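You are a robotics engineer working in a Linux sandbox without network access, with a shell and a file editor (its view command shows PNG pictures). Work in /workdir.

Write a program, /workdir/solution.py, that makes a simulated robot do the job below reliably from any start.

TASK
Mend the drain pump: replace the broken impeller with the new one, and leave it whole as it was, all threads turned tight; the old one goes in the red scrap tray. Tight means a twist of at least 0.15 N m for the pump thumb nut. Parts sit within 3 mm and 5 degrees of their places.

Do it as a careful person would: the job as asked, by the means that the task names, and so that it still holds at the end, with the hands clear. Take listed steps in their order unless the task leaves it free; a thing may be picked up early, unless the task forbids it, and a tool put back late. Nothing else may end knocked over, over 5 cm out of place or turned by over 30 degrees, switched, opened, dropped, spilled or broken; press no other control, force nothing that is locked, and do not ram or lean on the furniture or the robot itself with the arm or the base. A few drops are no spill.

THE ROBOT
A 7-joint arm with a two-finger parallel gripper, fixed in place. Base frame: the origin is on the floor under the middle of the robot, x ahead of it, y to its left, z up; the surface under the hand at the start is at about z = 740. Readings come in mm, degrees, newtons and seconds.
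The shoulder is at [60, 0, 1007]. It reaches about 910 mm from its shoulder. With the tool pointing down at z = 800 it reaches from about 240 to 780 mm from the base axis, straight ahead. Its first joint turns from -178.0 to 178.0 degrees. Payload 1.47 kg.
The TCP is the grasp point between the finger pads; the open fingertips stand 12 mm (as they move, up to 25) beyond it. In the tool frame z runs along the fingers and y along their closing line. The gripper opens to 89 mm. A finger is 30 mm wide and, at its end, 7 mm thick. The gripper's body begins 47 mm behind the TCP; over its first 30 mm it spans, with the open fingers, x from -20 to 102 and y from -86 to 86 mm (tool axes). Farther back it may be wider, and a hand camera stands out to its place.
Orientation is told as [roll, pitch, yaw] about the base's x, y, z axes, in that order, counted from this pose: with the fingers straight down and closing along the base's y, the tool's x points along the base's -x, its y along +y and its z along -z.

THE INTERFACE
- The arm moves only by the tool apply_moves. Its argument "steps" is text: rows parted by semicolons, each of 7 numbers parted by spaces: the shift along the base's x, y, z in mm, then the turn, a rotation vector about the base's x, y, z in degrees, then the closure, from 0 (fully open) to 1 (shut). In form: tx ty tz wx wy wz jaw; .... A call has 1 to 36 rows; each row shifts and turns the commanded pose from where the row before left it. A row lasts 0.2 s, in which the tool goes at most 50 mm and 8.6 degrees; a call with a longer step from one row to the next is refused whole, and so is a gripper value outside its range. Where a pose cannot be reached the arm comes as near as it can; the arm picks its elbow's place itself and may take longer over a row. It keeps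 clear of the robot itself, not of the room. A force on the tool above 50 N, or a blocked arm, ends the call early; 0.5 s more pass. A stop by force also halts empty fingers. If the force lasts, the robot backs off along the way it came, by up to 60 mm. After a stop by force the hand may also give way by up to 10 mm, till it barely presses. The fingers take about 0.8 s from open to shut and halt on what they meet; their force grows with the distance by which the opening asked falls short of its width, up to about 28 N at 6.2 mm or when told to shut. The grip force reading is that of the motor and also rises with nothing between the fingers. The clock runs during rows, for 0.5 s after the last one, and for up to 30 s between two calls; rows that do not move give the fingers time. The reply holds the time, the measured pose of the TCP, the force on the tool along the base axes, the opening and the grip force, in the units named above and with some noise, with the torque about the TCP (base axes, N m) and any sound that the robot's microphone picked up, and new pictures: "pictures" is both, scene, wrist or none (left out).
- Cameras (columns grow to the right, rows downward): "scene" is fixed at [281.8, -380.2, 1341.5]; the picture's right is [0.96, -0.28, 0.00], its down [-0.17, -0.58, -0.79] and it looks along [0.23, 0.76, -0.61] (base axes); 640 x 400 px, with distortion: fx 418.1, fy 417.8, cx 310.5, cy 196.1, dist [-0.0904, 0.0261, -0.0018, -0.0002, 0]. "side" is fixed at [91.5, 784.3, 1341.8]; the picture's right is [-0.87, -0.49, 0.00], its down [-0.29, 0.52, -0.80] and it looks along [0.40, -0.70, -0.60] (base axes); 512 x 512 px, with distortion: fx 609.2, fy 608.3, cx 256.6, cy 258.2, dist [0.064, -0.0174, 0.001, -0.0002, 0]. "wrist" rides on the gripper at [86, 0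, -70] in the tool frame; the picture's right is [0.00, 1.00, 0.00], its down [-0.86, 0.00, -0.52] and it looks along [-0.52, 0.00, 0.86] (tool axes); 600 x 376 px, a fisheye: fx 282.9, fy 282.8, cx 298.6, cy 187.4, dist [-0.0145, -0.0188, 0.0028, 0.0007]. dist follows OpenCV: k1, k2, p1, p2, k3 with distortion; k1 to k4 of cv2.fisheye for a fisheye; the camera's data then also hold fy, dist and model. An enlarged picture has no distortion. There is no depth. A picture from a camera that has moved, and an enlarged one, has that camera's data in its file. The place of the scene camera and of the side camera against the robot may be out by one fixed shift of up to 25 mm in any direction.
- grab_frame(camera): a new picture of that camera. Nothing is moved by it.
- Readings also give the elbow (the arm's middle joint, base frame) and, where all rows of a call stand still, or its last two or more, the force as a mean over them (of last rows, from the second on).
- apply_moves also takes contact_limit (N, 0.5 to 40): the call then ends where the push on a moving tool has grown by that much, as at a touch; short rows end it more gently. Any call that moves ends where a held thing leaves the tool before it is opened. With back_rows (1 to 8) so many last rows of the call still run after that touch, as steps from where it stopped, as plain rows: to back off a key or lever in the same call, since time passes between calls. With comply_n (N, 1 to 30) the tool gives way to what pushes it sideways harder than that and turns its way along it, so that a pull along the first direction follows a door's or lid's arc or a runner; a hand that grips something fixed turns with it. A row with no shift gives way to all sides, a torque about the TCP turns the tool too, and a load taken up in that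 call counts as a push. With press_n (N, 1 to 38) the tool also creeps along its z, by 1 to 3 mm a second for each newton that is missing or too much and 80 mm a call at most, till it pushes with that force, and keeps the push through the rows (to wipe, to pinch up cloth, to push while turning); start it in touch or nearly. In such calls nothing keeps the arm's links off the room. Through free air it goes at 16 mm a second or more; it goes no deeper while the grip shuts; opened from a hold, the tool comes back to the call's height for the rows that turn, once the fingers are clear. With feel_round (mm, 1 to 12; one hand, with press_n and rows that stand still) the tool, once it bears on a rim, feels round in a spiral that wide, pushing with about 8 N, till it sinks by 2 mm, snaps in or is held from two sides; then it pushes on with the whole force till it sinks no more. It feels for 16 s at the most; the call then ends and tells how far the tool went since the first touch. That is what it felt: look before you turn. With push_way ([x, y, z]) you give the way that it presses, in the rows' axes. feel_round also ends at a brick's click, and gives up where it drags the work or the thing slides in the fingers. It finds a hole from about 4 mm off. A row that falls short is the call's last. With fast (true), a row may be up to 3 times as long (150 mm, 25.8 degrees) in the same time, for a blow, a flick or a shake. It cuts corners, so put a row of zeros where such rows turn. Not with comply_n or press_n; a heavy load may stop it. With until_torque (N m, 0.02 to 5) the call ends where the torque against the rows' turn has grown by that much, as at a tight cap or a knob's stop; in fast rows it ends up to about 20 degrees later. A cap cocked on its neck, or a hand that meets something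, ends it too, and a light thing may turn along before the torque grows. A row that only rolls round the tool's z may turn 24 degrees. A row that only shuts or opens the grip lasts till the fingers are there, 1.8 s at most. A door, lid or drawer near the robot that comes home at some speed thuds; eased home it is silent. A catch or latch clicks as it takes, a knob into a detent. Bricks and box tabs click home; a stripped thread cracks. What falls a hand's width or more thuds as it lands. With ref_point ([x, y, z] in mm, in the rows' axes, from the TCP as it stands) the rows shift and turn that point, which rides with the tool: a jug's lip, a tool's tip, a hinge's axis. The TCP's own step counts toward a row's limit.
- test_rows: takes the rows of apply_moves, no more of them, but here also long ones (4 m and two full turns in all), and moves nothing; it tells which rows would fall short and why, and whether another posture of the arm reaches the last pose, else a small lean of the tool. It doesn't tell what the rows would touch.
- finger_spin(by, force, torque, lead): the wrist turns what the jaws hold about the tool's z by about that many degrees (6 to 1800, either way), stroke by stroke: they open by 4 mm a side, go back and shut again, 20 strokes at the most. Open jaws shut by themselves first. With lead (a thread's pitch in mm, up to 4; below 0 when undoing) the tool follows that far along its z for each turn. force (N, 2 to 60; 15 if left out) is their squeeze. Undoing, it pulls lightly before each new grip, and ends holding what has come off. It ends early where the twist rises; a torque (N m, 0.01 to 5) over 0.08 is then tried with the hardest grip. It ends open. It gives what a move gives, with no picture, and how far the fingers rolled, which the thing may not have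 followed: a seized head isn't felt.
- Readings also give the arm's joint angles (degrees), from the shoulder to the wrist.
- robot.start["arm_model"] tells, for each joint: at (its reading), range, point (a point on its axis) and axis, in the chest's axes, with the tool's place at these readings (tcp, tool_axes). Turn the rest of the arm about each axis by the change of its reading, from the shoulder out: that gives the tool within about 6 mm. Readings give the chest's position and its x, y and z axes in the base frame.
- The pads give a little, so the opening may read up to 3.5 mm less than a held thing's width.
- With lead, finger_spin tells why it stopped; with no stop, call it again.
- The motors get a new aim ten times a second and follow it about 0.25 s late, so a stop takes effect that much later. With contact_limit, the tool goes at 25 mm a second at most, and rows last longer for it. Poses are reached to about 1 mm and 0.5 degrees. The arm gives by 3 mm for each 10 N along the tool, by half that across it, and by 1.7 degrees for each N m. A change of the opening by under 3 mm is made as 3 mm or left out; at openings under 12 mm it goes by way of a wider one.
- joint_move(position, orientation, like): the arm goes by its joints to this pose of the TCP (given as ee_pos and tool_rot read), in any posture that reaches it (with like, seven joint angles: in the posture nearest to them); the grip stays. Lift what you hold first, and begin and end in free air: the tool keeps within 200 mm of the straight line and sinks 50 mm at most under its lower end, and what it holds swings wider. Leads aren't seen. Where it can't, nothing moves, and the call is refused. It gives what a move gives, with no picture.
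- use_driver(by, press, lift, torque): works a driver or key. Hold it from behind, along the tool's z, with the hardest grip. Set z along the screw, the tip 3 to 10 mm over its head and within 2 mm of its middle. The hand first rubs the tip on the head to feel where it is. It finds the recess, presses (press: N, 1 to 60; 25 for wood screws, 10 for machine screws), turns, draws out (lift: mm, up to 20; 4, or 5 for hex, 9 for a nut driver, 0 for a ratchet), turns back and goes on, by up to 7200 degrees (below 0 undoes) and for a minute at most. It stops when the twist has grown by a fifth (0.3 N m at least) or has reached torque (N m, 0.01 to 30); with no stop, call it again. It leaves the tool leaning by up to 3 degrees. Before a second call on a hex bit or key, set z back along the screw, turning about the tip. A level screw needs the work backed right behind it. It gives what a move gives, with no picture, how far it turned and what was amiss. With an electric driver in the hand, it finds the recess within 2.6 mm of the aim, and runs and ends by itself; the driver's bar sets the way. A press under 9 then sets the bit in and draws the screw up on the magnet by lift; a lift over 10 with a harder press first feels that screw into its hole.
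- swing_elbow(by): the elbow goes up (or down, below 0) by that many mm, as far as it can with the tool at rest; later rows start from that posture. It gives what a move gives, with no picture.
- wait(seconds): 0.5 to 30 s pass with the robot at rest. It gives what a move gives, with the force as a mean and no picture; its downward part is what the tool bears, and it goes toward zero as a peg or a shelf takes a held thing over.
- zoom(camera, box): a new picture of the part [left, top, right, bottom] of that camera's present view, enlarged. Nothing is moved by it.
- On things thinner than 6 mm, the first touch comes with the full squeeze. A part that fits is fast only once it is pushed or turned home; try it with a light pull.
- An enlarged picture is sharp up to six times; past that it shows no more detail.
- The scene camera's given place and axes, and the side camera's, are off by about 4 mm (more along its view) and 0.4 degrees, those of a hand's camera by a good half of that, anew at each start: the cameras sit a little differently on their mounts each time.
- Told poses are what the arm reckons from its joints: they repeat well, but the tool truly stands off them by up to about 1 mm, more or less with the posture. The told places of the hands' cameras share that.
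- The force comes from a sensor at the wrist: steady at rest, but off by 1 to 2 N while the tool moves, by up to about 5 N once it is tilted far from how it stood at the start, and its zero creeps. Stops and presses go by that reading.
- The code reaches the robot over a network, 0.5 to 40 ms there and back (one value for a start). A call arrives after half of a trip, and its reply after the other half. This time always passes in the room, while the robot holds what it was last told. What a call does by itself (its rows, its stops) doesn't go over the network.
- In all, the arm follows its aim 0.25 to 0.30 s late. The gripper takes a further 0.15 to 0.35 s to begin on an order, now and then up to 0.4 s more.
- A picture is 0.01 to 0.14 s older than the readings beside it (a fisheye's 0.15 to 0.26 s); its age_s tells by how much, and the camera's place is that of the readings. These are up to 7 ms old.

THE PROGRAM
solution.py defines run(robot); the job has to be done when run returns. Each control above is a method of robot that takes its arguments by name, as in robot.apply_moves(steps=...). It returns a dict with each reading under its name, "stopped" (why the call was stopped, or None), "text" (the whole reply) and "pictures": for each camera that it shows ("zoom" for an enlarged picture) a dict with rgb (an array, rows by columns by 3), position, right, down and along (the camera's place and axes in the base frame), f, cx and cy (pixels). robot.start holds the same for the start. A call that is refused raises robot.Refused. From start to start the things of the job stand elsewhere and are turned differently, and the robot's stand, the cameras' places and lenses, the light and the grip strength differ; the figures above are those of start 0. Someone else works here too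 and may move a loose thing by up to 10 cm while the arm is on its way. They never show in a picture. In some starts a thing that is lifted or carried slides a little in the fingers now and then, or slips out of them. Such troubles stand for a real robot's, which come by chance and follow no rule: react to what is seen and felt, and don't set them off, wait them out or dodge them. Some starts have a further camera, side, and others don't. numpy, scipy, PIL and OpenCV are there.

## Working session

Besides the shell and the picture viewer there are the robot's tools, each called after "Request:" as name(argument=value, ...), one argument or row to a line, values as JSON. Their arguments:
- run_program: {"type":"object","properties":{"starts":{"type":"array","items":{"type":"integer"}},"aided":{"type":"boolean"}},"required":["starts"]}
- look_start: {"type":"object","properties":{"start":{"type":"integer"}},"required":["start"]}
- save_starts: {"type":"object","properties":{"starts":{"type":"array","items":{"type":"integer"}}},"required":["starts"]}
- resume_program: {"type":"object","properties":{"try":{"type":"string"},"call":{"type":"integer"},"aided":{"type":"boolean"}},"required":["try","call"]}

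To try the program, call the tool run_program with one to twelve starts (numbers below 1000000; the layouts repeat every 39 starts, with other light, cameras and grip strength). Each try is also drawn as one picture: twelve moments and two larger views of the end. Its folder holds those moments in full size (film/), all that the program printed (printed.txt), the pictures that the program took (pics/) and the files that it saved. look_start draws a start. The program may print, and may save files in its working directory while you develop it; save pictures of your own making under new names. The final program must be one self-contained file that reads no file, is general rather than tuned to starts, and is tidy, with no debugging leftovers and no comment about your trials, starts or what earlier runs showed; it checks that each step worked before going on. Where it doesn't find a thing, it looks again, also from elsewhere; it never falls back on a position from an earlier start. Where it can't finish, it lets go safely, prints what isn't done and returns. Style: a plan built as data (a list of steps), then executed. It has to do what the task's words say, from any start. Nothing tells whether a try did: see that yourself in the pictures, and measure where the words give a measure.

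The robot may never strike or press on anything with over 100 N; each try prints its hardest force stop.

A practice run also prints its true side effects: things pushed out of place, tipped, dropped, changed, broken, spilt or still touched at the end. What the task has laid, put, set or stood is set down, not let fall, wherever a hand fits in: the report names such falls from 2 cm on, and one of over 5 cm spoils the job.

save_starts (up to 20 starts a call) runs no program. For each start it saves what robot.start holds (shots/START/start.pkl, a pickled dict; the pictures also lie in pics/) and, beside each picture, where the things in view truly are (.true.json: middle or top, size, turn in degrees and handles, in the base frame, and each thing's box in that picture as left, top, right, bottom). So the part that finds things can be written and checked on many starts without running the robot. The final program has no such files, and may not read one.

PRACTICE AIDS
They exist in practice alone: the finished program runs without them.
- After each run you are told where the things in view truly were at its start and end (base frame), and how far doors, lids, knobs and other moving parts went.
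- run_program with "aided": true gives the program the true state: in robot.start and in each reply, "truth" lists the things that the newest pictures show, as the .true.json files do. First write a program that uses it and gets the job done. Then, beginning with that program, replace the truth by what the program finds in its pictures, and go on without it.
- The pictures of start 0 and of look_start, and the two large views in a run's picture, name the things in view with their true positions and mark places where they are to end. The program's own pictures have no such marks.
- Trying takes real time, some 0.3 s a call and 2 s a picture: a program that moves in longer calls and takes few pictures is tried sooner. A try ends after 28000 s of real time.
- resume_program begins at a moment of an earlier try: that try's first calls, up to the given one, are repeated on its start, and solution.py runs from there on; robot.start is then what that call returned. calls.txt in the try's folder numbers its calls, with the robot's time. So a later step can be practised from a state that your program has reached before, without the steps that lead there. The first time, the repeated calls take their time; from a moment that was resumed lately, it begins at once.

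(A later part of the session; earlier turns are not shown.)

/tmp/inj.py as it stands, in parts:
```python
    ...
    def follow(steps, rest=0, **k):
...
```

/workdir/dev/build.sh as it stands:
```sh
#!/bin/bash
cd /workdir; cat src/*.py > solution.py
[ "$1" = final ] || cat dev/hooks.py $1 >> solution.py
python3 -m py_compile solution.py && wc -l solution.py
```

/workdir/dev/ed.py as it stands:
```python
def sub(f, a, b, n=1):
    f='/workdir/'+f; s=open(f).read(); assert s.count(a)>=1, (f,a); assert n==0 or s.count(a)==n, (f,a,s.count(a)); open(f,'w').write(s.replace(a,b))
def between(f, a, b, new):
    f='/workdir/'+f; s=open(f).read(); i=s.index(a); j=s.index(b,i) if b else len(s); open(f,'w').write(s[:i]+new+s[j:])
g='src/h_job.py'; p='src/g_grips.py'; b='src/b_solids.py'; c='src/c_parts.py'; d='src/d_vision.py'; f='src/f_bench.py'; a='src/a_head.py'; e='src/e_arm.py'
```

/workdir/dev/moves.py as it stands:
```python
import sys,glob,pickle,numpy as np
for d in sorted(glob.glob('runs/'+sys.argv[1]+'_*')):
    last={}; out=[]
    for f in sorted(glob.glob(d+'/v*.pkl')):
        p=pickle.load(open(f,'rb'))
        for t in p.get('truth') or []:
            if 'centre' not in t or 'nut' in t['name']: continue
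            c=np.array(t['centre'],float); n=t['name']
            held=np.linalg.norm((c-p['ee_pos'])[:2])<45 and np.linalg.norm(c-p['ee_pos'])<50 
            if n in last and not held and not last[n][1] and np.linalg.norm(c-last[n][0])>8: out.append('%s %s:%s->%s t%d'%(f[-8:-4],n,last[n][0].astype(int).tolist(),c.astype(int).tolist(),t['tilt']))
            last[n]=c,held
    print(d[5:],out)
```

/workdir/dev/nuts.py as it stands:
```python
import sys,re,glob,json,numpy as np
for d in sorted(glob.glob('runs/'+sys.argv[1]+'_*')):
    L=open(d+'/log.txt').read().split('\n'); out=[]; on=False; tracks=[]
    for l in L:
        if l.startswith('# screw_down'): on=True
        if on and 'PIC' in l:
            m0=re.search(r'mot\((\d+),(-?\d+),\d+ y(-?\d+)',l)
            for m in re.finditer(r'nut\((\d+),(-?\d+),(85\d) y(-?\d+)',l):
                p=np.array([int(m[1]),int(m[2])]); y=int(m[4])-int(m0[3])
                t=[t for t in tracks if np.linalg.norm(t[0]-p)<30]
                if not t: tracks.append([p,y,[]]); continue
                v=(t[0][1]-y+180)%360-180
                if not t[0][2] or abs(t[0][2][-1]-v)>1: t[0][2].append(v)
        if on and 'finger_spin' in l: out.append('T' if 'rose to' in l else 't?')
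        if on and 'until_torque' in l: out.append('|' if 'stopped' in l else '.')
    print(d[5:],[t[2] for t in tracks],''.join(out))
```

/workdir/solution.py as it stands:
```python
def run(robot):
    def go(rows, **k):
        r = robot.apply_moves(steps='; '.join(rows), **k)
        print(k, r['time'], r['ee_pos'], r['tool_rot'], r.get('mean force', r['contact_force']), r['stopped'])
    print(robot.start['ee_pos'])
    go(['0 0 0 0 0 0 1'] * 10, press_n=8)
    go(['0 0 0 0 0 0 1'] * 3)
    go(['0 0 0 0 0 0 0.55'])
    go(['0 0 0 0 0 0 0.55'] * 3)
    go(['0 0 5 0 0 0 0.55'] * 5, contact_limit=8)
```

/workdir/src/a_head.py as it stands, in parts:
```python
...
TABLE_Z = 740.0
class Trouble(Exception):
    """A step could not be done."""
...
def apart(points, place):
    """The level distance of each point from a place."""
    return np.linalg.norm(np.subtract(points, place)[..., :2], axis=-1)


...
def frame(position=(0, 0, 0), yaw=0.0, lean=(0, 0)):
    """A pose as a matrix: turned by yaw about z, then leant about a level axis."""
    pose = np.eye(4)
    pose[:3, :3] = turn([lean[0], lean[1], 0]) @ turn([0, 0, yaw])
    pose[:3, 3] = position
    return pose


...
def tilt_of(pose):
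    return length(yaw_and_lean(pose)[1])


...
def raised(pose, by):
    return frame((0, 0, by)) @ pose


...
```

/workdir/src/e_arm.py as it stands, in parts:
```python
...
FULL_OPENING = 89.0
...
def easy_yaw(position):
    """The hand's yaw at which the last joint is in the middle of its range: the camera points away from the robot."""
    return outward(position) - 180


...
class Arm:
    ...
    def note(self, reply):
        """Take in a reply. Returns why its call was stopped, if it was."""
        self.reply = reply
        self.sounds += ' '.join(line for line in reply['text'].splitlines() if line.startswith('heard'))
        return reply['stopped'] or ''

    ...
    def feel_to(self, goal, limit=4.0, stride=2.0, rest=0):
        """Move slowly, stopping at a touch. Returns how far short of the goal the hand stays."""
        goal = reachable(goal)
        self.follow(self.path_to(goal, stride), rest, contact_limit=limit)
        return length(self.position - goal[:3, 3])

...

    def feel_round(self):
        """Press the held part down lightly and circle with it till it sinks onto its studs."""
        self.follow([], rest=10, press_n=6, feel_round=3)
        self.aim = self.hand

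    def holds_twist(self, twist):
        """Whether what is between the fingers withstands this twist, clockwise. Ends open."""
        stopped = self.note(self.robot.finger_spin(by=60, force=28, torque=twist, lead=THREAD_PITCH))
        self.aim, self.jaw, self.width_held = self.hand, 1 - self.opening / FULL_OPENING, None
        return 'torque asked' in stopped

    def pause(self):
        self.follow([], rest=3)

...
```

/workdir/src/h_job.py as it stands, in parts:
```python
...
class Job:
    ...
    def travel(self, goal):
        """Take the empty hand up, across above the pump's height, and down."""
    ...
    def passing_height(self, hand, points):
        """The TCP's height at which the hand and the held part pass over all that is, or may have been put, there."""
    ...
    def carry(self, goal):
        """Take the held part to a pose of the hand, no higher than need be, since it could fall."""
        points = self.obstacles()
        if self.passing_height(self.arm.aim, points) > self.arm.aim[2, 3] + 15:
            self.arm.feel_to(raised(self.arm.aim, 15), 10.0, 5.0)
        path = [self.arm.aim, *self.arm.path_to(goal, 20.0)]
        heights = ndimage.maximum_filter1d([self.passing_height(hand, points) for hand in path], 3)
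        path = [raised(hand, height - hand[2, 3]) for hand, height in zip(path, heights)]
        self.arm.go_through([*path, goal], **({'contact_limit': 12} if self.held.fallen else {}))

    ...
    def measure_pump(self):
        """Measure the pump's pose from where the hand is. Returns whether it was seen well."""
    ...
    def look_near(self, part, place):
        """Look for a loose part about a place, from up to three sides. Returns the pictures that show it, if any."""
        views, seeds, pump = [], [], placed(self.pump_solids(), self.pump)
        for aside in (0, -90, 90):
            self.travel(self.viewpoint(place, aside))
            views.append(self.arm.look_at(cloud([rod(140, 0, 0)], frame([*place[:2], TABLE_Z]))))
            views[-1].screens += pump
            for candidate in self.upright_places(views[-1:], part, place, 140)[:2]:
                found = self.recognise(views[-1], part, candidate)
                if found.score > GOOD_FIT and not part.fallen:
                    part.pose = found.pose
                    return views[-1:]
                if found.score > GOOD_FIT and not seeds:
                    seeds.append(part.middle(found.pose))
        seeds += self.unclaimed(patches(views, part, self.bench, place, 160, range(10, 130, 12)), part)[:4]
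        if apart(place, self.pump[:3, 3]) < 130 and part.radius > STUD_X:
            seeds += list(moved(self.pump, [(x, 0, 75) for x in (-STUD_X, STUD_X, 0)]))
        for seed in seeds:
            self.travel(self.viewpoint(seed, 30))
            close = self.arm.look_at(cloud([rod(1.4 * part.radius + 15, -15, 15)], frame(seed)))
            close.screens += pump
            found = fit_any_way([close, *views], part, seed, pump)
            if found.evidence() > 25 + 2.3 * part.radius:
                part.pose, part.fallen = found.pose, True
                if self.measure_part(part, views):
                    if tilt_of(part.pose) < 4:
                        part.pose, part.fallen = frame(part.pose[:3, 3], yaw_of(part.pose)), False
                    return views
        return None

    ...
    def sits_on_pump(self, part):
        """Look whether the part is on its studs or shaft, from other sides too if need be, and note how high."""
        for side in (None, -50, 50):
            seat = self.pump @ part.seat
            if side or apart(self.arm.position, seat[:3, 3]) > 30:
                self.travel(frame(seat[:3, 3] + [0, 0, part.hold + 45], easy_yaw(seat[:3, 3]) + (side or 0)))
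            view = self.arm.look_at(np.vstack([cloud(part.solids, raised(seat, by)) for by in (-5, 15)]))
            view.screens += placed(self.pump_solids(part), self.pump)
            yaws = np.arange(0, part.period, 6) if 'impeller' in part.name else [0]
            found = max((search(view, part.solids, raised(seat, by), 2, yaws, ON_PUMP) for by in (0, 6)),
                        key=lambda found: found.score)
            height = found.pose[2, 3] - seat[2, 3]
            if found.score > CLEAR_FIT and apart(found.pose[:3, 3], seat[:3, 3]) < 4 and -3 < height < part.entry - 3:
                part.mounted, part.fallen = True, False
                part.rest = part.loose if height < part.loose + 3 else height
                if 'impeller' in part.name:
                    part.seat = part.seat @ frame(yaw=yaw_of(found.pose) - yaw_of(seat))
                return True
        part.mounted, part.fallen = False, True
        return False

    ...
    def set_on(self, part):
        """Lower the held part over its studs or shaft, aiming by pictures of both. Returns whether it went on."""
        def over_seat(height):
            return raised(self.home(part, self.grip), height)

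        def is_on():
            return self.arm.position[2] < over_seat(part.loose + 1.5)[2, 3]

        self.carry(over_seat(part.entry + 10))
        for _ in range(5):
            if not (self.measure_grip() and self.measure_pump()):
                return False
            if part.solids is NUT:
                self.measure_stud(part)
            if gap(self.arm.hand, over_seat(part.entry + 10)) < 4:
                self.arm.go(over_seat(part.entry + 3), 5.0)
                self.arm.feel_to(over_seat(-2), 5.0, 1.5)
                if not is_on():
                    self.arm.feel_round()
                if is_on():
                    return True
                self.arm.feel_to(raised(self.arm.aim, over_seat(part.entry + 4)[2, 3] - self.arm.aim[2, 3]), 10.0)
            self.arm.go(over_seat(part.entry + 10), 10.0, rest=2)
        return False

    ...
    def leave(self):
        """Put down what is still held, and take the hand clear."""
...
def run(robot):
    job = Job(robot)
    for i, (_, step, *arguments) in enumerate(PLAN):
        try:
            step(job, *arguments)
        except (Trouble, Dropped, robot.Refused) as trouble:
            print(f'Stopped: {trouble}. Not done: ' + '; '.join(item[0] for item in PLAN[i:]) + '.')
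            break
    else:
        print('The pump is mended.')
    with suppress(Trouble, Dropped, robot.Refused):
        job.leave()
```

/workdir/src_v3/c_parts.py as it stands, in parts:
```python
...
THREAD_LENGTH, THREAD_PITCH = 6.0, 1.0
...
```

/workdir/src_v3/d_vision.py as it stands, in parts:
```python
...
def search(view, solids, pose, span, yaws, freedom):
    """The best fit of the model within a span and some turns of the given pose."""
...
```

```bash
cd /workdir && cat > /tmp/e4.py <<'EOF'
exec(open('/workdir/dev/ed.py').read())
between(e,"    def feel_round(self):","    def holds_twist",'''    def press(self, **search):
        """Press the held part down lightly for a moment; with feel_round, circle with it till it sinks."""
        self.follow([], rest=10, press_n=8, **search)
        self.aim = self.hand

''')
sub(g,'''                if not is_on():
                    self.arm.feel_round()
''','''                if not is_on():
                    self.arm.press()
                if not is_on():
                    self.arm.press(feel_round=3)
''')
sub(g,'''        if self.passing_height(self.arm.aim, points) > self.arm.aim[2, 3] + 15:
            self.arm.feel_to(raised(self.arm.aim, 15), 10.0, 5.0)
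''','''        is_low = self.passing_height(self.arm.aim, points) > self.arm.aim[2, 3] + 15
        if is_low and self.arm.feel_to(raised(self.arm.aim, 15), 10.0, 5.0) > 6:
            raise Trouble(f'the {self.held.name} is caught')
''')
sub(g,'''            seat = self.pump @ part.seat
            if side or apart(self.arm.position, seat[:3, 3]) > 30:
                self.travel(frame(seat[:3, 3] + [0, 0, part.hold + 45], easy_yaw(seat[:3, 3]) + (side or 0)))
''','''            place = (self.pump @ part.seat)[:3, 3]
            if side or apart(self.arm.position, place) > 30:
                self.travel(frame(place + [0, 0, part.hold + 45], easy_yaw(place) + (side or 0)))
                self.measure_pump()
            seat = self.pump @ part.seat
''')
sub(g,'''                    if tilt_of(part.pose) < 4:
''','''                    if tilt_of(part.pose) < 4 and part.pose[2, 3] < TABLE_Z + 10:
''')
EOF
python3 /tmp/e4.py; dev/build.sh; sed -n '/def set_on/,/def moving/p' src/h_job.py
```

```text
1797 solution.py
    def set_on(self, part):
        """Lower the held part over its studs or shaft, aiming by pictures of both. Returns whether it went on."""
        def over_seat(height):
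            return raised(self.home(part, self.grip), height)

        def is_on():
            return self.arm.position[2] < over_seat(part.loose + 1.5)[2, 3]

        self.carry(over_seat(part.entry + 10))
        for _ in range(5):
            if not (self.measure_grip() and self.measure_pump()):
                return False
            if part.solids is NUT:
                self.measure_stud(part)
            if gap(self.arm.hand, over_seat(part.entry + 10)) < 4:
                self.arm.go(over_seat(part.entry + 3), 5.0)
                self.arm.feel_to(over_seat(-2), 5.0, 1.5)
                if not is_on():
                    self.arm.press()
                if not is_on():
                    self.arm.press(feel_round=3)
                if is_on():
                    return True
                self.arm.feel_to(raised(self.arm.aim, over_seat(part.entry + 4)[2, 3] - self.arm.aim[2, 3]), 10.0)
            self.arm.go(over_seat(part.entry + 10), 10.0, rest=2)
        return False

    def mount(self):
        """Put the held part on the pump, pressing an impeller till it snaps. Returns whether it is then seen there."""
        def has_snapped():
            return 'snap' in self.arm.sounds

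        part, self.arm.sounds = self.held, ''
        if tilt_of(self.grip.pose) > 4 or abs(wrist_turn(self.home(part, self.grip))) > 150:
            self.park()
            return False
        if not self.set_on(part):
            self.park()
            self.refind_pump()
            return False
        fast = 'impeller' not in part.name or has_snapped() or self.arm.bear(-1, 42, has_snapped)
        part.pose = self.held_pose()
        self.release(part)
        return self.sits_on_pump(part) and fast and part.rest == part.loose

    def moving(self, part, action):
```

```bash
cd /workdir && cat > /tmp/e5.py <<'EOF'
exec(open('/workdir/dev/ed.py').read())
sub(g,"over_seat(part.loose + 1.5)[2, 3]","over_seat(part.loose + 2.5)[2, 3]")
sub(g,'''                if is_on():
                    return True
                self.arm.feel_to(raised(self.arm.aim, over_seat(part.entry + 4)[2, 3] - self.arm.aim[2, 3]), 10.0)
''','''                off_again = raised(self.arm.aim, over_seat(part.entry + 4)[2, 3] - self.arm.aim[2, 3])
                if is_on() or self.arm.feel_to(off_again, 10.0) > 6:
                    return True
''')
EOF
python3 /tmp/e5.py; dev/build.sh; python3 dev/nuts.py 031 | cut -c1-150 | head -14; python3 dev/moves.py 031 | cut -c1-200 | head -14
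```

```text
1797 solution.py
031_start107 [[4, 21], [0, 3, 21]] ...........|...........|TT
031_start108 [[6, 23], [0, -5, 19]] ...........|............|TT
031_start110 [[3, 21], [0, 3, 18]] ...........|...........|TT
031_start111 [[4, 21], [0, 4, 18]] ...........|...........|TT
031_start112 [[7, 24], [0, 22]] ...........|...........|Tt?T
031_start113 [[2, 19], [0, 2, 20]] ...........|............|TT
031_start114 [[10, 20], [0, 4, 20]] ............|...........|TT
031_start115 [] 
031_start116 [[-4, 20], [0, 25]] ............|...........|TT
031_start117 [[2, 22], [0, 3, 23]] ...........|...........|Tt?T
031_start118 [[8, 20], [0, 2, 22]] ............|...........|TT
031_start119 [[14, 19], [0, 2, 20]] ............|...........|Tt?T
031_start107 []
031_start108 []
031_start110 []
031_start111 ['v033 pump housing:[595, 102, 756]->[578, 27, 756] t0']
031_start112 []
031_start113 []
031_start114 ['v031 new impeller:[450, 306, 751]->[521, 277, 751] t0']
031_start115 []
031_start116 []
031_start117 []
031_start118 []
031_start119 ['v031 new impeller:[438, 595, 751]->[435, 678, 752] t0', 'v032 new impeller:[435, 678, 752]->[435, 687, 751] t0']
```

Request:
run_program(
  starts=[120,121,122,123,124,125,126,127,128,129,130,131],
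  aided=true,
)

```text
start 120: the program ran to its end; ended at 1036 s after 641 calls; force stops 0; side effects: none; picture: runs/033_start120/film.png
truly, at the start (base frame, mm): pump motor middle [579.0, 344.0, 797.0], turned -113.0 degrees; pump housing middle [568.0, 349.0, 818.0], turned -113.0 degrees; pump cover middle [579.0, 344.0, 851.0], turned -113.0 degrees; new impeller middle [625.0, 594.0, 755.0], turned 8.0 degrees; pump thumb nut middle [599.0, 390.0, 850.0], turned -113.0 degrees; pump thumb nut middle [560.0, 298.0, 850.0], turned -113.0 degrees; red scrap tray top [580.0, 135.0, 744.0], turned -57.0 degrees; red scrap tray middle [580.0, 135.0, 747.0], turned -57.0 degrees
truly, at the end (base frame, mm): pump motor middle [579.0, 345.0, 797.0], turned -114.0 degrees; pump housing middle [568.0, 351.0, 818.0], turned -114.0 degrees; pump cover middle [580.0, 345.0, 851.0], turned -114.0 degrees; new impeller middle [579.0, 345.0, 819.0], turned 67.0 degrees; pump thumb nut middle [599.0, 391.0, 850.0], turned 69.0 degrees; pump thumb nut middle [559.0, 300.0, 850.0], turned -131.0 degrees; broken impeller middle [580.0, 139.0, 755.0], turned -113.0 degrees; red scrap tray top [580.0, 135.0, 744.0], turned -57.0 degrees; red scrap tray middle [580.0, 135.0, 747.0], turned -57.0 degrees; leaflet middle [867.0, 398.0, 873.0], turned -94.0 degrees
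The pump is mended.

start 121: the program ran to its end; ended at 974 s after 625 calls; force stops 0; side effects: none; picture: runs/033_start121/film.png
truly, at the start (base frame, mm): pump motor middle [479.0, 298.0, 797.0], turned -61.0 degrees; pump housing middle [468.0, 292.0, 818.0], turned -61.0 degrees; pump cover middle [479.0, 298.0, 851.0], turned -61.0 degrees; new impeller middle [448.0, 605.0, 755.0], turned -43.0 degrees; pump thumb nut middle [455.0, 341.0, 850.0], turned -61.0 degrees; pump thumb nut middle [503.0, 254.0, 850.0], turned -61.0 degrees; red scrap tray top [535.0, 90.0, 744.0], turned -86.0 degrees; red scrap tray middle [535.0, 90.0, 747.0], turned -86.0 degrees
truly, at the end (base frame, mm): pump motor middle [480.0, 298.0, 797.0], turned -63.0 degrees; pump housing middle [469.0, 292.0, 818.0], turned -63.0 degrees; pump cover middle [481.0, 297.0, 851.0], turned -63.0 degrees; new impeller middle [480.0, 298.0, 819.0], turned -64.0 degrees; pump thumb nut middle [457.0, 342.0, 850.0], turned -98.0 degrees; pump thumb nut middle [503.0, 253.0, 850.0], turned -137.0 degrees; broken impeller middle [535.0, 91.0, 755.0], turned -61.0 degrees; red scrap tray top [535.0, 90.0, 744.0], turned -86.0 degrees; red scrap tray middle [535.0, 90.0, 747.0], turned -86.0 degrees; leaflet middle [748.0, 375.0, 873.0], turned -96.0 degrees
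The pump is mended.

start 122: the program ran to its end; ended at 979 s after 615 calls; force stops 0; side effects: none; picture: runs/033_start122/film.png
truly, at the start (base frame, mm): pump motor middle [457.0, 288.0, 797.0], turned -53.0 degrees; pump housing middle [447.0, 280.0, 818.0], turned -53.0 degrees; pump cover middle [457.0, 288.0, 851.0], turned -53.0 degrees; new impeller middle [404.0, 552.0, 755.0], turned 143.0 degrees; pump thumb nut middle [427.0, 328.0, 850.0], turned -53.0 degrees; pump thumb nut middle [487.0, 248.0, 850.0], turned -53.0 degrees; red scrap tray top [459.0, 86.0, 744.0], turned -106.0 degrees; red scrap tray middle [459.0, 86.0, 747.0], turned -106.0 degrees; leaflet middle [721.0, 285.0, 873.0], turned -106.0 degrees
truly, at the end (base frame, mm): pump motor middle [455.0, 286.0, 797.0], turned -54.0 degrees; pump housing middle [445.0, 278.0, 818.0], turned -53.0 degrees; pump cover middle [455.0, 286.0, 851.0], turned -54.0 degrees; new impeller middle [455.0, 286.0, 819.0], turned 126.0 degrees; pump thumb nut middle [426.0, 327.0, 850.0], turned 73.0 degrees; pump thumb nut middle [485.0, 246.0, 850.0], turned -8.0 degrees; broken impeller middle [457.0, 87.0, 755.0], turned 127.0 degrees; red scrap tray top [459.0, 86.0, 744.0], turned -106.0 degrees; red scrap tray middle [459.0, 86.0, 747.0], turned -106.0 degrees; leaflet middle [721.0, 285.0, 873.0], turned -106.0 degrees
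The pump is mended.

start 123: the program ran to its end; ended at 999 s after 632 calls; force stops 0; side effects: none; picture: runs/033_start123/film.png
truly, at the start (base frame, mm): pump motor middle [577.0, 274.0, 797.0], turned -77.0 degrees; pump housing middle [565.0, 271.0, 818.0], turned -77.0 degrees; pump cover middle [577.0, 274.0, 851.0], turned -77.0 degrees; new impeller middle [678.0, 549.0, 755.0], turned 79.0 degrees; pump thumb nut middle [566.0, 323.0, 850.0], turned -77.0 degrees; pump thumb nut middle [588.0, 225.0, 850.0], turned -77.0 degrees; red scrap tray top [683.0, 72.0, 744.0], turned -63.0 degrees
truly, at the end (base frame, mm): pump motor middle [575.0, 273.0, 797.0], turned -77.0 degrees; pump housing middle [563.0, 270.0, 818.0], turned -77.0 degrees; pump cover middle [576.0, 273.0, 851.0], turned -77.0 degrees; new impeller middle [575.0, 273.0, 819.0], turned 13.0 degrees; pump thumb nut middle [564.0, 322.0, 850.0], turned -123.0 degrees; pump thumb nut middle [586.0, 224.0, 850.0], turned 48.0 degrees; broken impeller middle [683.0, 75.0, 755.0], turned -77.0 degrees; red scrap tray top [683.0, 72.0, 744.0], turned -63.0 degrees; red scrap tray middle [683.0, 72.0, 747.0], turned -63.0 degrees; leaflet middle [928.0, 348.0, 873.0], turned -94.0 degrees
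The pump is mended.

start 124: the program ran to its end; ended at 996 s after 621 calls; force stops 0; side effects: none; picture: runs/033_start124/film.png
truly, at the start (base frame, mm): pump motor middle [403.0, 213.0, 797.0], turned -82.0 degrees; pump housing middle [391.0, 211.0, 818.0], turned -82.0 degrees; pump cover middle [403.0, 213.0, 851.0], turned -82.0 degrees; new impeller middle [447.0, 496.0, 755.0], turned 160.0 degrees; pump thumb nut middle [396.0, 263.0, 850.0], turned -82.0 degrees; pump thumb nut middle [410.0, 163.0, 850.0], turned -82.0 degrees; red scrap tray top [428.0, 27.0, 744.0], turned -78.0 degrees; parts tray middle [460.0, 531.0, 747.0], turned -82.0 degrees
truly, at the end (base frame, mm): pump motor middle [401.0, 213.0, 797.0], turned -82.0 degrees; pump housing middle [390.0, 211.0, 818.0], turned -82.0 degrees; pump cover middle [402.0, 213.0, 851.0], turned -82.0 degrees; new impeller middle [401.0, 213.0, 819.0], turned 98.0 degrees; pump thumb nut middle [395.0, 262.0, 850.0], turned -130.0 degrees; pump thumb nut middle [408.0, 163.0, 850.0], turned -132.0 degrees; broken impeller middle [427.0, 28.0, 755.0], turned -82.0 degrees; red scrap tray top [428.0, 27.0, 744.0], turned -78.0 degrees; red scrap tray middle [428.0, 27.0, 747.0], turned -78.0 degrees
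The pump is mended.

start 125: the program ran to its end; ended at 979 s after 638 calls; force stops 0; side effects: none; picture: runs/033_start125/film.png
truly, at the start (base frame, mm): pump motor middle [692.0, 249.0, 797.0], turned -110.0 degrees; pump housing middle [681.0, 253.0, 818.0], turned -110.0 degrees; pump cover middle [692.0, 249.0, 851.0], turned -110.0 degrees; new impeller middle [677.0, 563.0, 755.0], turned -112.0 degrees; pump thumb nut middle [709.0, 296.0, 850.0], turned -110.0 degrees; pump thumb nut middle [675.0, 202.0, 850.0], turned -110.0 degrees; red scrap tray top [658.0, 28.0, 744.0], turned -77.0 degrees; red scrap tray middle [658.0, 28.0, 747.0], turned -77.0 degrees
truly, at the end (base frame, mm): pump motor middle [692.0, 250.0, 797.0], turned -109.0 degrees; pump housing middle [682.0, 254.0, 818.0], turned -109.0 degrees; pump cover middle [693.0, 250.0, 851.0], turned -109.0 degrees; new impeller middle [692.0, 250.0, 819.0], turned -110.0 degrees; pump thumb nut middle [709.0, 297.0, 850.0], turned -132.0 degrees; pump thumb nut middle [676.0, 203.0, 850.0], turned 45.0 degrees; broken impeller middle [660.0, 32.0, 755.0], turned -110.0 degrees; red scrap tray top [658.0, 28.0, 744.0], turned -77.0 degrees; red scrap tray middle [658.0, 28.0, 747.0], turned -77.0 degrees; leaflet middle [894.0, 253.0, 873.0], turned -89.0 degrees
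The pump is mended.

start 126: the program ran to its end; ended at 996 s after 626 calls; force stops 0; side effects: none; picture: runs/033_start126/film.png
truly, at the start (base frame, mm): pump motor middle [644.0, 199.0, 797.0], turned -124.0 degrees; pump housing middle [634.0, 206.0, 818.0], turned -124.0 degrees; pump cover middle [644.0, 199.0, 851.0], turned -124.0 degrees; new impeller middle [645.0, 493.0, 755.0], turned 96.0 degrees; pump thumb nut middle [672.0, 240.0, 850.0], turned -124.0 degrees; pump thumb nut middle [616.0, 158.0, 850.0], turned -124.0 degrees; red scrap tray top [555.0, -1.0, 744.0], turned -105.0 degrees; parts tray middle [617.0, 469.0, 747.0], turned -82.0 degrees
truly, at the end (base frame, mm): pump motor middle [645.0, 200.0, 797.0], turned -125.0 degrees; pump housing middle [635.0, 208.0, 818.0], turned -125.0 degrees; pump cover middle [645.0, 201.0, 851.0], turned -125.0 degrees; new impeller middle [645.0, 200.0, 819.0], turned 54.0 degrees; pump thumb nut middle [674.0, 241.0, 850.0], turned 28.0 degrees; pump thumb nut middle [616.0, 159.0, 850.0], turned -143.0 degrees; broken impeller middle [557.0, 1.0, 755.0], turned -126.0 degrees; red scrap tray top [555.0, -1.0, 744.0], turned -105.0 degrees; red scrap tray middle [555.0, -1.0, 747.0], turned -105.0 degrees; leaflet middle [899.0, 188.0, 873.0], turned -86.0 degrees
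The pump is mended.

start 127: the program ran to its end; ended at 1016 s after 652 calls; force stops 0; side effects: none; picture: runs/033_start127/film.png
truly, at the start (base frame, mm): pump motor middle [635.0, 304.0, 797.0], turned -93.0 degrees; pump housing middle [622.0, 304.0, 818.0], turned -93.0 degrees; pump cover middle [634.0, 304.0, 851.0], turned -93.0 degrees; new impeller middle [607.0, 519.0, 755.0], turned -135.0 degrees; pump thumb nut middle [637.0, 353.0, 850.0], turned -93.0 degrees; pump thumb nut middle [632.0, 254.0, 850.0], turned -93.0 degrees; red scrap tray top [635.0, 78.0, 744.0], turned -111.0 degrees
truly, at the end (base frame, mm): pump motor middle [633.0, 303.0, 797.0], turned -93.0 degrees; pump housing middle [621.0, 303.0, 818.0], turned -94.0 degrees; pump cover middle [633.0, 303.0, 851.0], turned -93.0 degrees; new impeller middle [633.0, 303.0, 819.0], turned 86.0 degrees; pump thumb nut middle [636.0, 353.0, 850.0], turned 59.0 degrees; pump thumb nut middle [630.0, 253.0, 850.0], turned -133.0 degrees; broken impeller middle [636.0, 76.0, 755.0], turned -99.0 degrees; red scrap tray top [635.0, 78.0, 744.0], turned -111.0 degrees; red scrap tray middle [635.0, 78.0, 747.0], turned -111.0 degrees; leaflet middle [882.0, 291.0, 873.0], turned -91.0 degrees
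The pump is mended.

start 128: the program ran to its end; ended at 986 s after 632 calls; force stops 0; side effects: none; picture: runs/033_start128/film.png
truly, at the start (base frame, mm): pump motor middle [577.0, 273.0, 797.0], turned -78.0 degrees; pump housing middle [565.0, 270.0, 818.0], turned -78.0 degrees; pump cover middle [577.0, 273.0, 851.0], turned -78.0 degrees; new impeller middle [586.0, 570.0, 755.0], turned 31.0 degrees; pump thumb nut middle [566.0, 321.0, 850.0], turned -78.0 degrees; pump thumb nut middle [588.0, 224.0, 850.0], turned -78.0 degrees; red scrap tray top [545.0, 74.0, 744.0], turned -85.0 degrees; red scrap tray middle [545.0, 74.0, 747.0], turned -85.0 degrees
truly, at the end (base frame, mm): pump motor middle [574.0, 272.0, 797.0], turned -78.0 degrees; pump housing middle [561.0, 269.0, 818.0], turned -78.0 degrees; pump cover middle [574.0, 272.0, 851.0], turned -78.0 degrees; new impeller middle [574.0, 272.0, 819.0], turned -78.0 degrees; pump thumb nut middle [564.0, 321.0, 850.0], turned -123.0 degrees; pump thumb nut middle [584.0, 223.0, 850.0], turned 52.0 degrees; broken impeller middle [545.0, 79.0, 755.0], turned -78.0 degrees; red scrap tray top [545.0, 74.0, 744.0], turned -85.0 degrees; red scrap tray middle [545.0, 74.0, 747.0], turned -85.0 degrees
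The pump is mended.

start 129: the program ran to its end; ended at 1000 s after 631 calls; force stops 0; side effects: none; picture: runs/033_start129/film.png
truly, at the start (base frame, mm): pump motor middle [584.0, 290.0, 797.0], turned -90.0 degrees; pump housing middle [572.0, 290.0, 818.0], turned -90.0 degrees; pump cover middle [584.0, 290.0, 851.0], turned -90.0 degrees; new impeller middle [557.0, 569.0, 755.0], turned 135.0 degrees; pump thumb nut middle [585.0, 340.0, 850.0], turned -90.0 degrees; pump thumb nut middle [584.0, 240.0, 850.0], turned -90.0 degrees; red scrap tray top [530.0, 89.0, 744.0], turned -91.0 degrees; red scrap tray middle [530.0, 89.0, 747.0], turned -91.0 degrees
truly, at the end (base frame, mm): pump motor middle [584.0, 290.0, 797.0], turned -91.0 degrees; pump housing middle [572.0, 291.0, 818.0], turned -91.0 degrees; pump cover middle [583.0, 290.0, 851.0], turned -91.0 degrees; pump thumb nut middle [585.0, 340.0, 850.0], turned 42.0 degrees; pump thumb nut middle [583.0, 240.0, 850.0], turned -141.0 degrees; broken impeller middle [529.0, 94.0, 755.0], turned -91.0 degrees; red scrap tray top [530.0, 89.0, 744.0], turned -91.0 degrees; red scrap tray middle [530.0, 89.0, 747.0], turned -91.0 degrees; leaflet middle [859.0, 251.0, 873.0], turned -84.0 degrees
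The pump is mended.

start 130: the program ran to its end; ended at 1004 s after 635 calls; force stops 0; side effects: none; picture: runs/033_start130/film.png
truly, at the start (base frame, mm): pump motor middle [618.0, 232.0, 797.0], turned -92.0 degrees; pump housing middle [605.0, 232.0, 818.0], turned -92.0 degrees; pump cover middle [618.0, 232.0, 851.0], turned -92.0 degrees; new impeller middle [631.0, 479.0, 755.0], turned -172.0 degrees; pump thumb nut middle [619.0, 282.0, 850.0], turned -92.0 degrees; pump thumb nut middle [616.0, 182.0, 850.0], turned -92.0 degrees; red scrap tray top [570.0, 19.0, 744.0], turned -58.0 degrees; red scrap tray middle [570.0, 19.0, 747.0], turned -58.0 degrees
truly, at the end (base frame, mm): pump motor middle [618.0, 233.0, 797.0], turned -92.0 degrees; pump housing middle [606.0, 234.0, 818.0], turned -92.0 degrees; pump cover middle [618.0, 232.0, 851.0], turned -92.0 degrees; new impeller middle [618.0, 233.0, 819.0], turned 178.0 degrees; pump thumb nut middle [620.0, 282.0, 850.0], turned 41.0 degrees; pump thumb nut middle [616.0, 183.0, 850.0], turned -106.0 degrees; broken impeller middle [569.0, 24.0, 755.0], turned -92.0 degrees; red scrap tray top [570.0, 19.0, 744.0], turned -58.0 degrees; red scrap tray middle [570.0, 19.0, 747.0], turned -58.0 degrees; leaflet middle [892.0, 250.0, 873.0], turned -102.0 degrees
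The pump is mended.

start 131: the program ran to its end; ended at 1011 s after 640 calls; force stops 0; side effects: none; picture: runs/033_start131/film.png
truly, at the start (base frame, mm): pump motor middle [579.0, 272.0, 797.0], turned -91.0 degrees; pump housing middle [567.0, 273.0, 818.0], turned -91.0 degrees; pump cover middle [579.0, 272.0, 851.0], turned -91.0 degrees; new impeller middle [670.0, 564.0, 755.0], turned -106.0 degrees; pump thumb nut middle [580.0, 322.0, 850.0], turned -91.0 degrees; pump thumb nut middle [578.0, 222.0, 850.0], turned -91.0 degrees; red scrap tray top [623.0, 87.0, 744.0], turned -79.0 degrees; red scrap tray middle [623.0, 87.0, 747.0], turned -79.0 degrees
truly, at the end (base frame, mm): pump motor middle [579.0, 272.0, 797.0], turned -91.0 degrees; pump housing middle [568.0, 273.0, 818.0], turned -91.0 degrees; pump cover middle [580.0, 272.0, 851.0], turned -91.0 degrees; new impeller middle [579.0, 272.0, 819.0], turned 179.0 degrees; pump thumb nut middle [580.0, 322.0, 850.0], turned -158.0 degrees; pump thumb nut middle [579.0, 222.0, 850.0], turned -139.0 degrees; broken impeller middle [623.0, 87.0, 755.0], turned -91.0 degrees; red scrap tray top [623.0, 87.0, 744.0], turned -79.0 degrees; red scrap tray middle [623.0, 87.0, 747.0], turned -79.0 degrees; leaflet middle [886.0, 271.0, 873.0], turned -89.0 degrees
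The pump is mended.
```

```bash
cd /workdir; python3 dev/stats.py 033 | cut -c1-200; python3 dev/nuts.py 033 | cut -c1-110; python3 dev/moves.py 033 | grep -v '\[\]$' | cut -c1-200; grep -o "new([^)]*)" runs/033_start129/log.txt | tail -1; grep -c "'press_n': 8}" runs/033*/log.txt | cut -d: -f2 | tr '\n' ' '; grep -h "finger_spin" runs/033_start12[01]/log.txt | sed -E 's/.*op [0-9.]+ j \[[^]]*\]//' | head -4; cat dev/nuts.py
```

```text
033_start120 pop-8 snap25 second:feel T t? t? T
033_start121 pop-7 snap28 first:feel T T
033_start122 pop-8 snap26 T T
033_start123 pop-9 snap28 T T
033_start124 pop-9 snap17 T t? t? t? t? T
033_start125 pop-9 snap26 first:feel T T
033_start126 pop-8 snap21 second:feel T T
033_start127 pop-8 snap30 t? T T
033_start128 pop-7 snap25 T T
033_start129 pop-10 snap20 second:feel T T
033_start130 pop-9 snap28 second:slide[-2,-1,0,0,0,0] T T
033_start131 pop-7 snap26 T t? T
033_start120 [[5, 19], [0, 23]] ...........|...........|Tt?t?T
033_start121 [[-5, 14], [0, 2, 20]] ............|............|TT
033_start122 [[4, 22], [0, 3, 24]] ...........|...........|TT
033_start123 [[1, 21], [0, 2, 21]] ...........|...........|TT
033_start124 [[1, 19], [0, 2, 23]] ...........|...........|Tt?t?t?t?T
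033_start125 [[1, 23], [0, 9, 21]] ...........|............|TT
033_start126 [[3, 19], [0, 21]] ...........|...........|TT
033_start127 [[5, 24], [0, 5, 21]] ...........|............|t?TT
033_start128 [[5, 22], [0, 2, 21]] ...........|...........|TT
033_start129 [[5, 18], [0, 3, 19]] ...........|...........|TT
033_start130 [[0, 20], [0, 2, 20]] ...........|...........|TT
033_start131 [[9, 37], [0, 7, 21]] ............|............|Tt?T
033_start127 ['v041 pump cover:[487, 247, 757]->[477, 346, 757] t0']
033_start128 ['v036 pump housing:[425, 353, 756]->[435, 275, 756] t0']
new(584,290,819 y90 t0)
1 1 0 1 0 2 1 0 0 1 0 2  ['fingers rolled: 1.0', 'strokes: 2', 'stopped: the twist at the wrist rose to the torque asked for']
 ['fingers rolled: 60.0', 'strokes: 1']
 ['fingers rolled: 60.0', 'strokes: 3']
 ['fingers rolled: 1.0', 'strokes: 2', 'stopped: the twist at the wrist rose to the torque asked for']
import sys,re,glob,json,numpy as np
for d in sorted(glob.glob('runs/'+sys.argv[1]+'_*')):
    L=open(d+'/log.txt').read().split('\n'); out=[]; on=False; tracks=[]
    for l in L:
        if l.startswith('# screw_down'): on=True
        if on and 'PIC' in l:
            m0=re.search(r'mot\((\d+),(-?\d+),\d+ y(-?\d+)',l)
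            for m in re.finditer(r'nut\((\d+),(-?\d+),(85\d) y(-?\d+)',l):
                p=np.array([int(m[1]),int(m[2])]); y=int(m[4])-int(m0[3])
                t=[t for t in tracks if np.linalg.norm(t[0]-p)<30]
                if not t: tracks.append([p,y,[]]); continue
                v=(t[0][1]-y+180)%360-180
                if not t[0][2] or abs(t[0][2][-1]-v)>1: t[0][2].append(v)
        if on and 'finger_spin' in l: out.append('T' if 'rose to' in l else 't?')
        if on and 'until_torque' in l: out.append('|' if 'stopped' in l else '.')
    print(d[5:],[t[2] for t in tracks],''.join(out))
```

```bash
cd /workdir && n=$(grep -n "# tighten \['first" runs/033_start124/log.txt | cut -d: -f1); (grep "until_torque" runs/033_start124/log.txt | grep stopped; tail -n +$n runs/033_start124/log.txt) | grep -vE "^    (fit|PUMP|search)|# measure" | sed -E 's/ j \[[^]]*\]//; s/(new|bro|hou|cov)\([^)]*\) ?//g; s/\{.by.: 60[^}]*\}//' | cut -c1-210 | grep -E "spin|until|PIC|-90.0\]|tighten|j1.00" | head -44
```

```text
  t704.1 8x [0.0, 0.0, -0.5, 0.0, 0.0, -180.0] j1.00 {'until_torque': 0.12} -> [395.4, 262.7, 871.0] [-0.1, 0.0, 128.0] F [-1.0, -0.7, 2.3] T [-0.07, -0.07, -0.01] op 24.0 ['stopped in row 8: the torque grew by
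  t858.8 8x [0.0, 0.0, -0.5, 0.0, 0.0, -180.0] j1.00 {'until_torque': 0.12} -> [408.6, 163.2, 871.7] [0.0, -0.1, 115.8] F [0.9, 0.8, 0.6] T [-0.08, -0.16, -0.14] op 23.2 ['stopped in row 8: the torque grew by t
# tighten ['first nut']
  PIC v056 zoom mot(401,213,797 y-82 t0) nut(395,262,850 y-112 t0) nut(408,163,850 y-111 t0) 
  t874.4 1x [0.0, 0.0, 0.0, 0.0, 0.0, 0.0] j1.00  -> [395.5, 262.5, 871.4] [-0.1, -0.1, -51.8] F [-1.71, -0.72, 1.06] T [0.03, -0.21, -0.08] op 24.0 
  t875.6 3x [0.0, 0.0, 0.0, 0.0, 0.0, 0.0] j1.00  -> [395.5, 262.6, 871.4] [-0.1, -0.1, -51.7] F [-2.91, -1.73, 1.32] T [-0.04, -0.16, -0.02] op 24.0 
  t877.0 4x [0.0, 0.0, 0.0, 0.0, -0.0, -90.0] j1.00  -> [396.6, 263.5, 871.4] [-0.2, 0.2, -141.7] F [-0.3, -0.5, 0.6] T [0.02, -0.09, 0.02] op 23.5 
  t889.1 finger_spin  -> [396.7, 263.4, 871.3] [-0.1, 0.1, -147.2] F [-0.61, 0.16, 0.44] T [0.01, -0.06, -0.01] op 35.2 ['fingers rolled: 1.0', 'strokes: 2', 'stopped: the twist at the wrist rose to the torque 
# tighten ['second nut']
  PIC v057 zoom mot(401,213,797 y-82 t0) nut(395,262,850 y-130 t0) nut(408,163,850 y-111 t0) 
  t901.9 1x [0.0, 0.0, 0.0, 0.0, 0.0, 0.0] j1.00  -> [408.8, 163.7, 871.7] [-0.2, -0.3, -64.7] F [-1.52, -0.36, 1.01] T [0.0, -0.23, -0.02] op 23.2 
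  t903.1 3x [0.0, 0.0, 0.0, 0.0, 0.0, 0.0] j1.00  -> [408.8, 163.7, 871.7] [-0.2, -0.3, -64.7] F [-2.57, -0.87, 1.41] T [0.02, -0.24, -0.02] op 23.2 
  t904.5 4x [0.0, 0.0, 0.0, 0.0, -0.1, -90.0] j1.00  -> [409.7, 164.0, 871.5] [0.1, 0.0, -154.8] F [1.6, -2.1, 0.4] T [0.03, -0.1, 0.24] op 24.0 
  t919.3 finger_spin  -> [409.8, 162.9, 871.3] [0.1, 0.1, 143.5] F [-0.67, -0.19, 0.38] T [0.04, -0.1, -0.01] op 35.5 ['fingers rolled: 60.0', 'strokes: 2']
  t924.9 1x [0.0, 0.0, 0.0, 0.0, 0.0, 0.0] j1.00  -> [408.8, 163.2, 872.5] [0.1, -0.2, -65.1] F [-0.78, -0.17, 0.52] T [0.01, -0.14, 0.05] op 24.0 
  t926.1 3x [0.0, 0.0, 0.0, 0.0, 0.0, 0.0] j1.00  -> [408.8, 163.2, 872.5] [0.1, -0.2, -65.1] F [-0.92, -0.17, 0.61] T [0.08, -0.16, -0.03] op 24.0 
  t927.5 4x [0.0, 0.0, 0.0, 0.0, 0.0, -90.0] j1.00  -> [409.1, 163.5, 871.9] [-0.1, -0.1, -154.6] F [-0.8, -0.4, 0.8] T [-0.07, -0.07, 0.22] op 23.5 
  t934.3 finger_spin  -> [408.8, 163.2, 872.0] [-0.1, -0.2, 144.8] F [-0.55, -0.02, 0.09] T [0.02, -0.08, -0.01] op 35.5 ['fingers rolled: 60.0', 'strokes: 1']
  t939.6 1x [0.0, 0.0, 0.0, 0.0, 0.0, 0.0] j1.00  -> [408.7, 163.3, 872.2] [0.1, 0.1, -64.9] F [-1.53, -0.27, 0.81] T [-0.04, -0.05, 0.07] op 23.5 
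  t940.8 3x [0.0, 0.0, 0.0, 0.0, 0.0, 0.0] j1.00  -> [408.7, 163.3, 872.2] [0.1, 0.1, -64.9] F [-2.6, -0.76, 0.75] T [-0.12, 0.02, 0.02] op 23.5 
  t942.3 4x [0.0, 0.0, 0.0, 0.0, 0.0, -90.0] j1.00  -> [409.5, 163.7, 871.9] [0.0, 0.2, -154.3] F [1.5, 1.0, 0.8] T [0.0, -0.08, 0.15] op 23.5 
  t948.5 finger_spin  -> [408.9, 163.2, 871.7] [0.1, 0.0, 144.8] F [-0.58, -0.06, 0.32] T [0.01, -0.05, -0.01] op 35.5 ['fingers rolled: 60.0', 'strokes: 1']
  t954.0 1x [0.0, 0.0, 0.0, 0.0, 0.0, 0.0] j1.00  -> [408.6, 163.4, 872.2] [-0.1, 0.1, -64.8] F [-1.78, -0.56, 0.8] T [-0.09, 0.07, -0.03] op 23.5 
  t955.2 3x [0.0, 0.0, 0.0, 0.0, 0.0, 0.0] j1.00  -> [408.6, 163.4, 872.2] [-0.1, 0.1, -64.8] F [-3.25, -1.15, 0.9] T [-0.03, -0.05, -0.06] op 23.5 
  t956.6 4x [0.0, 0.0, 0.0, 0.0, 0.0, -90.0] j1.00  -> [409.5, 163.6, 871.9] [-0.1, 0.4, -154.4] F [-0.3, 0.0, 0.6] T [0.01, -0.01, 0.24] op 23.5 
  t963.4 finger_spin  -> [408.6, 163.1, 871.6] [-0.1, 0.2, 144.9] F [-0.4, 0.0, 0.24] T [0.01, -0.05, -0.01] op 35.5 ['fingers rolled: 60.0', 'strokes: 1']
  t968.9 1x [0.0, 0.0, 0.0, 0.0, 0.0, 0.0] j1.00  -> [408.7, 163.4, 872.0] [-0.2, -0.3, -64.8] F [-1.33, -0.41, 0.67] T [0.0, 0.03, -0.04] op 23.5 
  t970.1 3x [0.0, 0.0, 0.0, 0.0, 0.0, 0.0] j1.00  -> [408.8, 163.4, 872.0] [-0.2, -0.3, -64.8] F [-2.65, -1.09, 0.83] T [-0.01, -0.17, 0.02] op 23.5 
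  t971.5 4x [0.0, 0.0, 0.0, 0.0, 0.0, -90.0] j1.00  -> [409.5, 163.9, 872.3] [0.1, -0.2, -154.5] F [-0.7, -0.3, 0.1] T [-0.04, -0.05, 0.21] op 23.5 
  t983.2 finger_spin  -> [409.6, 163.9, 872.0] [0.0, -0.3, -155.1] F [-0.36, 0.0, 0.28] T [0.01, -0.05, -0.01] op 35.5 ['fingers rolled: 1.0', 'strokes: 2', 'stopped: the twist at the wrist rose to the torque a
  PIC v058 zoom mot(401,213,797 y-82 t0) nut(395,262,850 y-130 t0) nut(408,163,850 y-132 t0) 
  PIC v059 wrist mot(401,213,797 y-82 t0) nut(395,262,850 y-130 t0) nut(408,163,850 y-132 t0) 
```

```bash
cd /workdir && python3 - <<'EOF'
import glob,re,json,numpy as np
A={True:[],False:[]}; base=[]
for f in sorted(glob.glob('runs/02[4-9]*/log.txt')+glob.glob('runs/03[0-3]*/log.txt')):
    L=[l for l in open(f) if l.startswith('  t')]
    T=lambda l: json.loads(re.search(r' T (\[.*?\])',l)[1])[2]
    for i,l in enumerate(L):
        if 'finger_spin' in l: A['rose to' in l].append(T(L[i-1])); base.append(T(l))
for k,v in A.items(): print(k,len(v),np.round(np.percentile(v,[5,25,50,75,95]),2), np.mean(np.array(v)>0.18))
print(np.percentile(base,[0,5,50,95,100]))
EOF
```

```text
True 102 [-0.01  0.11  0.2   0.25  0.31] 0.5686274509803921
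False 22 [0.08 0.2  0.24 0.26 0.35] 0.7727272727272727
[-0.03 -0.02  0.    0.02  0.04]
```

```bash
cd /workdir && cat > /tmp/e6.py <<'EOF'
exec(open('/workdir/dev/ed.py').read())
between(e,"    def holds_twist(self, twist):","    def pause(self):",'''    def holds_twist(self, twist):
        """Whether what the fingers are turning clockwise withstands this twist, now or at a further try. Ends open."""
        borne = self.reply['wrist_torque'][2]
        stopped = self.note(self.robot.finger_spin(by=60, force=28, torque=twist, lead=THREAD_PITCH))
        self.aim, self.jaw, self.width_held = self.hand, 1 - self.opening / FULL_OPENING, None
        return 'torque asked' in stopped or borne - self.reply['wrist_torque'][2] > twist

''')
sub(g,'''        except (Trouble, Dropped, robot.Refused) as trouble:''','''        except Exception as trouble:''')
sub(g,'''    with suppress(Trouble, Dropped, robot.Refused):
        job.leave()''','''    with suppress(Trouble, Dropped, robot.Refused):
        job.leave()''')
EOF
python3 /tmp/e6.py; dev/build.sh final; awk 'length>120 {print FILENAME":"FNR": "length}' src/*.py | tr '\n' ' '; python3 -m pyflakes solution.py 2>&1 | head; python3 - <<'EOF'
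import ast,re
s=open('/workdir/solution.py').read(); t=ast.parse(s)
names=[n.name for n in ast.walk(t) if isinstance(n,(ast.FunctionDef,ast.ClassDef))]
for n in t.body:
    if isinstance(n,ast.Assign):
        names+=[x.id for tg in n.targets for x in ast.walk(tg) if isinstance(x,ast.Name)]
print('unused:',[n for n in set(names) if len(re.findall(r'\b'+n+r'\b',s))<2])
EOF
awk 'length>120 {print FILENAME":"FNR":"$0}' src/*.py
```

```text
1722 solution.py
src/e_arm.py:124: 125 src/f_bench.py:99: 121 src/f_bench.py:147: 121 src/g_grips.py:70: 121 src/g_grips.py:72: 121 src/g_grips.py:85: 122 src/h_job.py:3: 121 src/h_job.py:38: 125 src/h_job.py:135: 121 src/h_job.py:455: 121 
python3.13: No module named pyflakes
unused: []
src/e_arm.py:124:            rows = [(*(after - before)[:3, 3], *turn_from(before, after), self.jaw) for before, after in zip(path, path[1:])]
src/f_bench.py:99:        found.score *= -3.5 < min(points[:, 2].min() - TABLE_Z, *[other.distance(points).min() for other in others]) < 10
src/f_bench.py:147:        self.scrap_tray, self.parts_tray = (fit(views, tray(size), pose, (20, 20, 0, 0, 0, 5), (14, 10, 6, 4, 2, 2)).pose
src/g_grips.py:70:        Part('cover', COVER, is_blue, (8.9, 10.6, 34), radius=60, height=34, period=180, handles=((26.5, 28), (58.3, 3)),
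src/g_grips.py:72:        Part('housing', HOUSING, is_pale, (24, 26.5, 32), radius=60, height=32, period=360, handles=((58, 24), (58, 12)),
src/g_grips.py:85:    """Ways to hold a part that lies tilted, far off or hemmed in: each with a cost, low where it can be stood up well."""
src/h_job.py:3:SURVEYS = [[(450, -80, 1090), (450, 230, 1090), (440, 520, 1090)], [(480, 80, 1110), (470, 390, 1110), (400, 600, 1090)]]
src/h_job.py:38:        return np.vstack([self.bench.tall_points(), moved(self.pump, PLATE_TOP), cloud(self.pump_solids(without), self.pump),
src/h_job.py:135:                        key=lambda pose: sum(is_red(view.colours_at(moved(pose, RED_BLOCK))[0]).sum() for view in views))
src/h_job.py:455:            cost += 6 * ((260 - from_pump).clip(0) + (70 - room).clip(0) + (120 - inland).clip(0) + (away - 580).clip(0))
```

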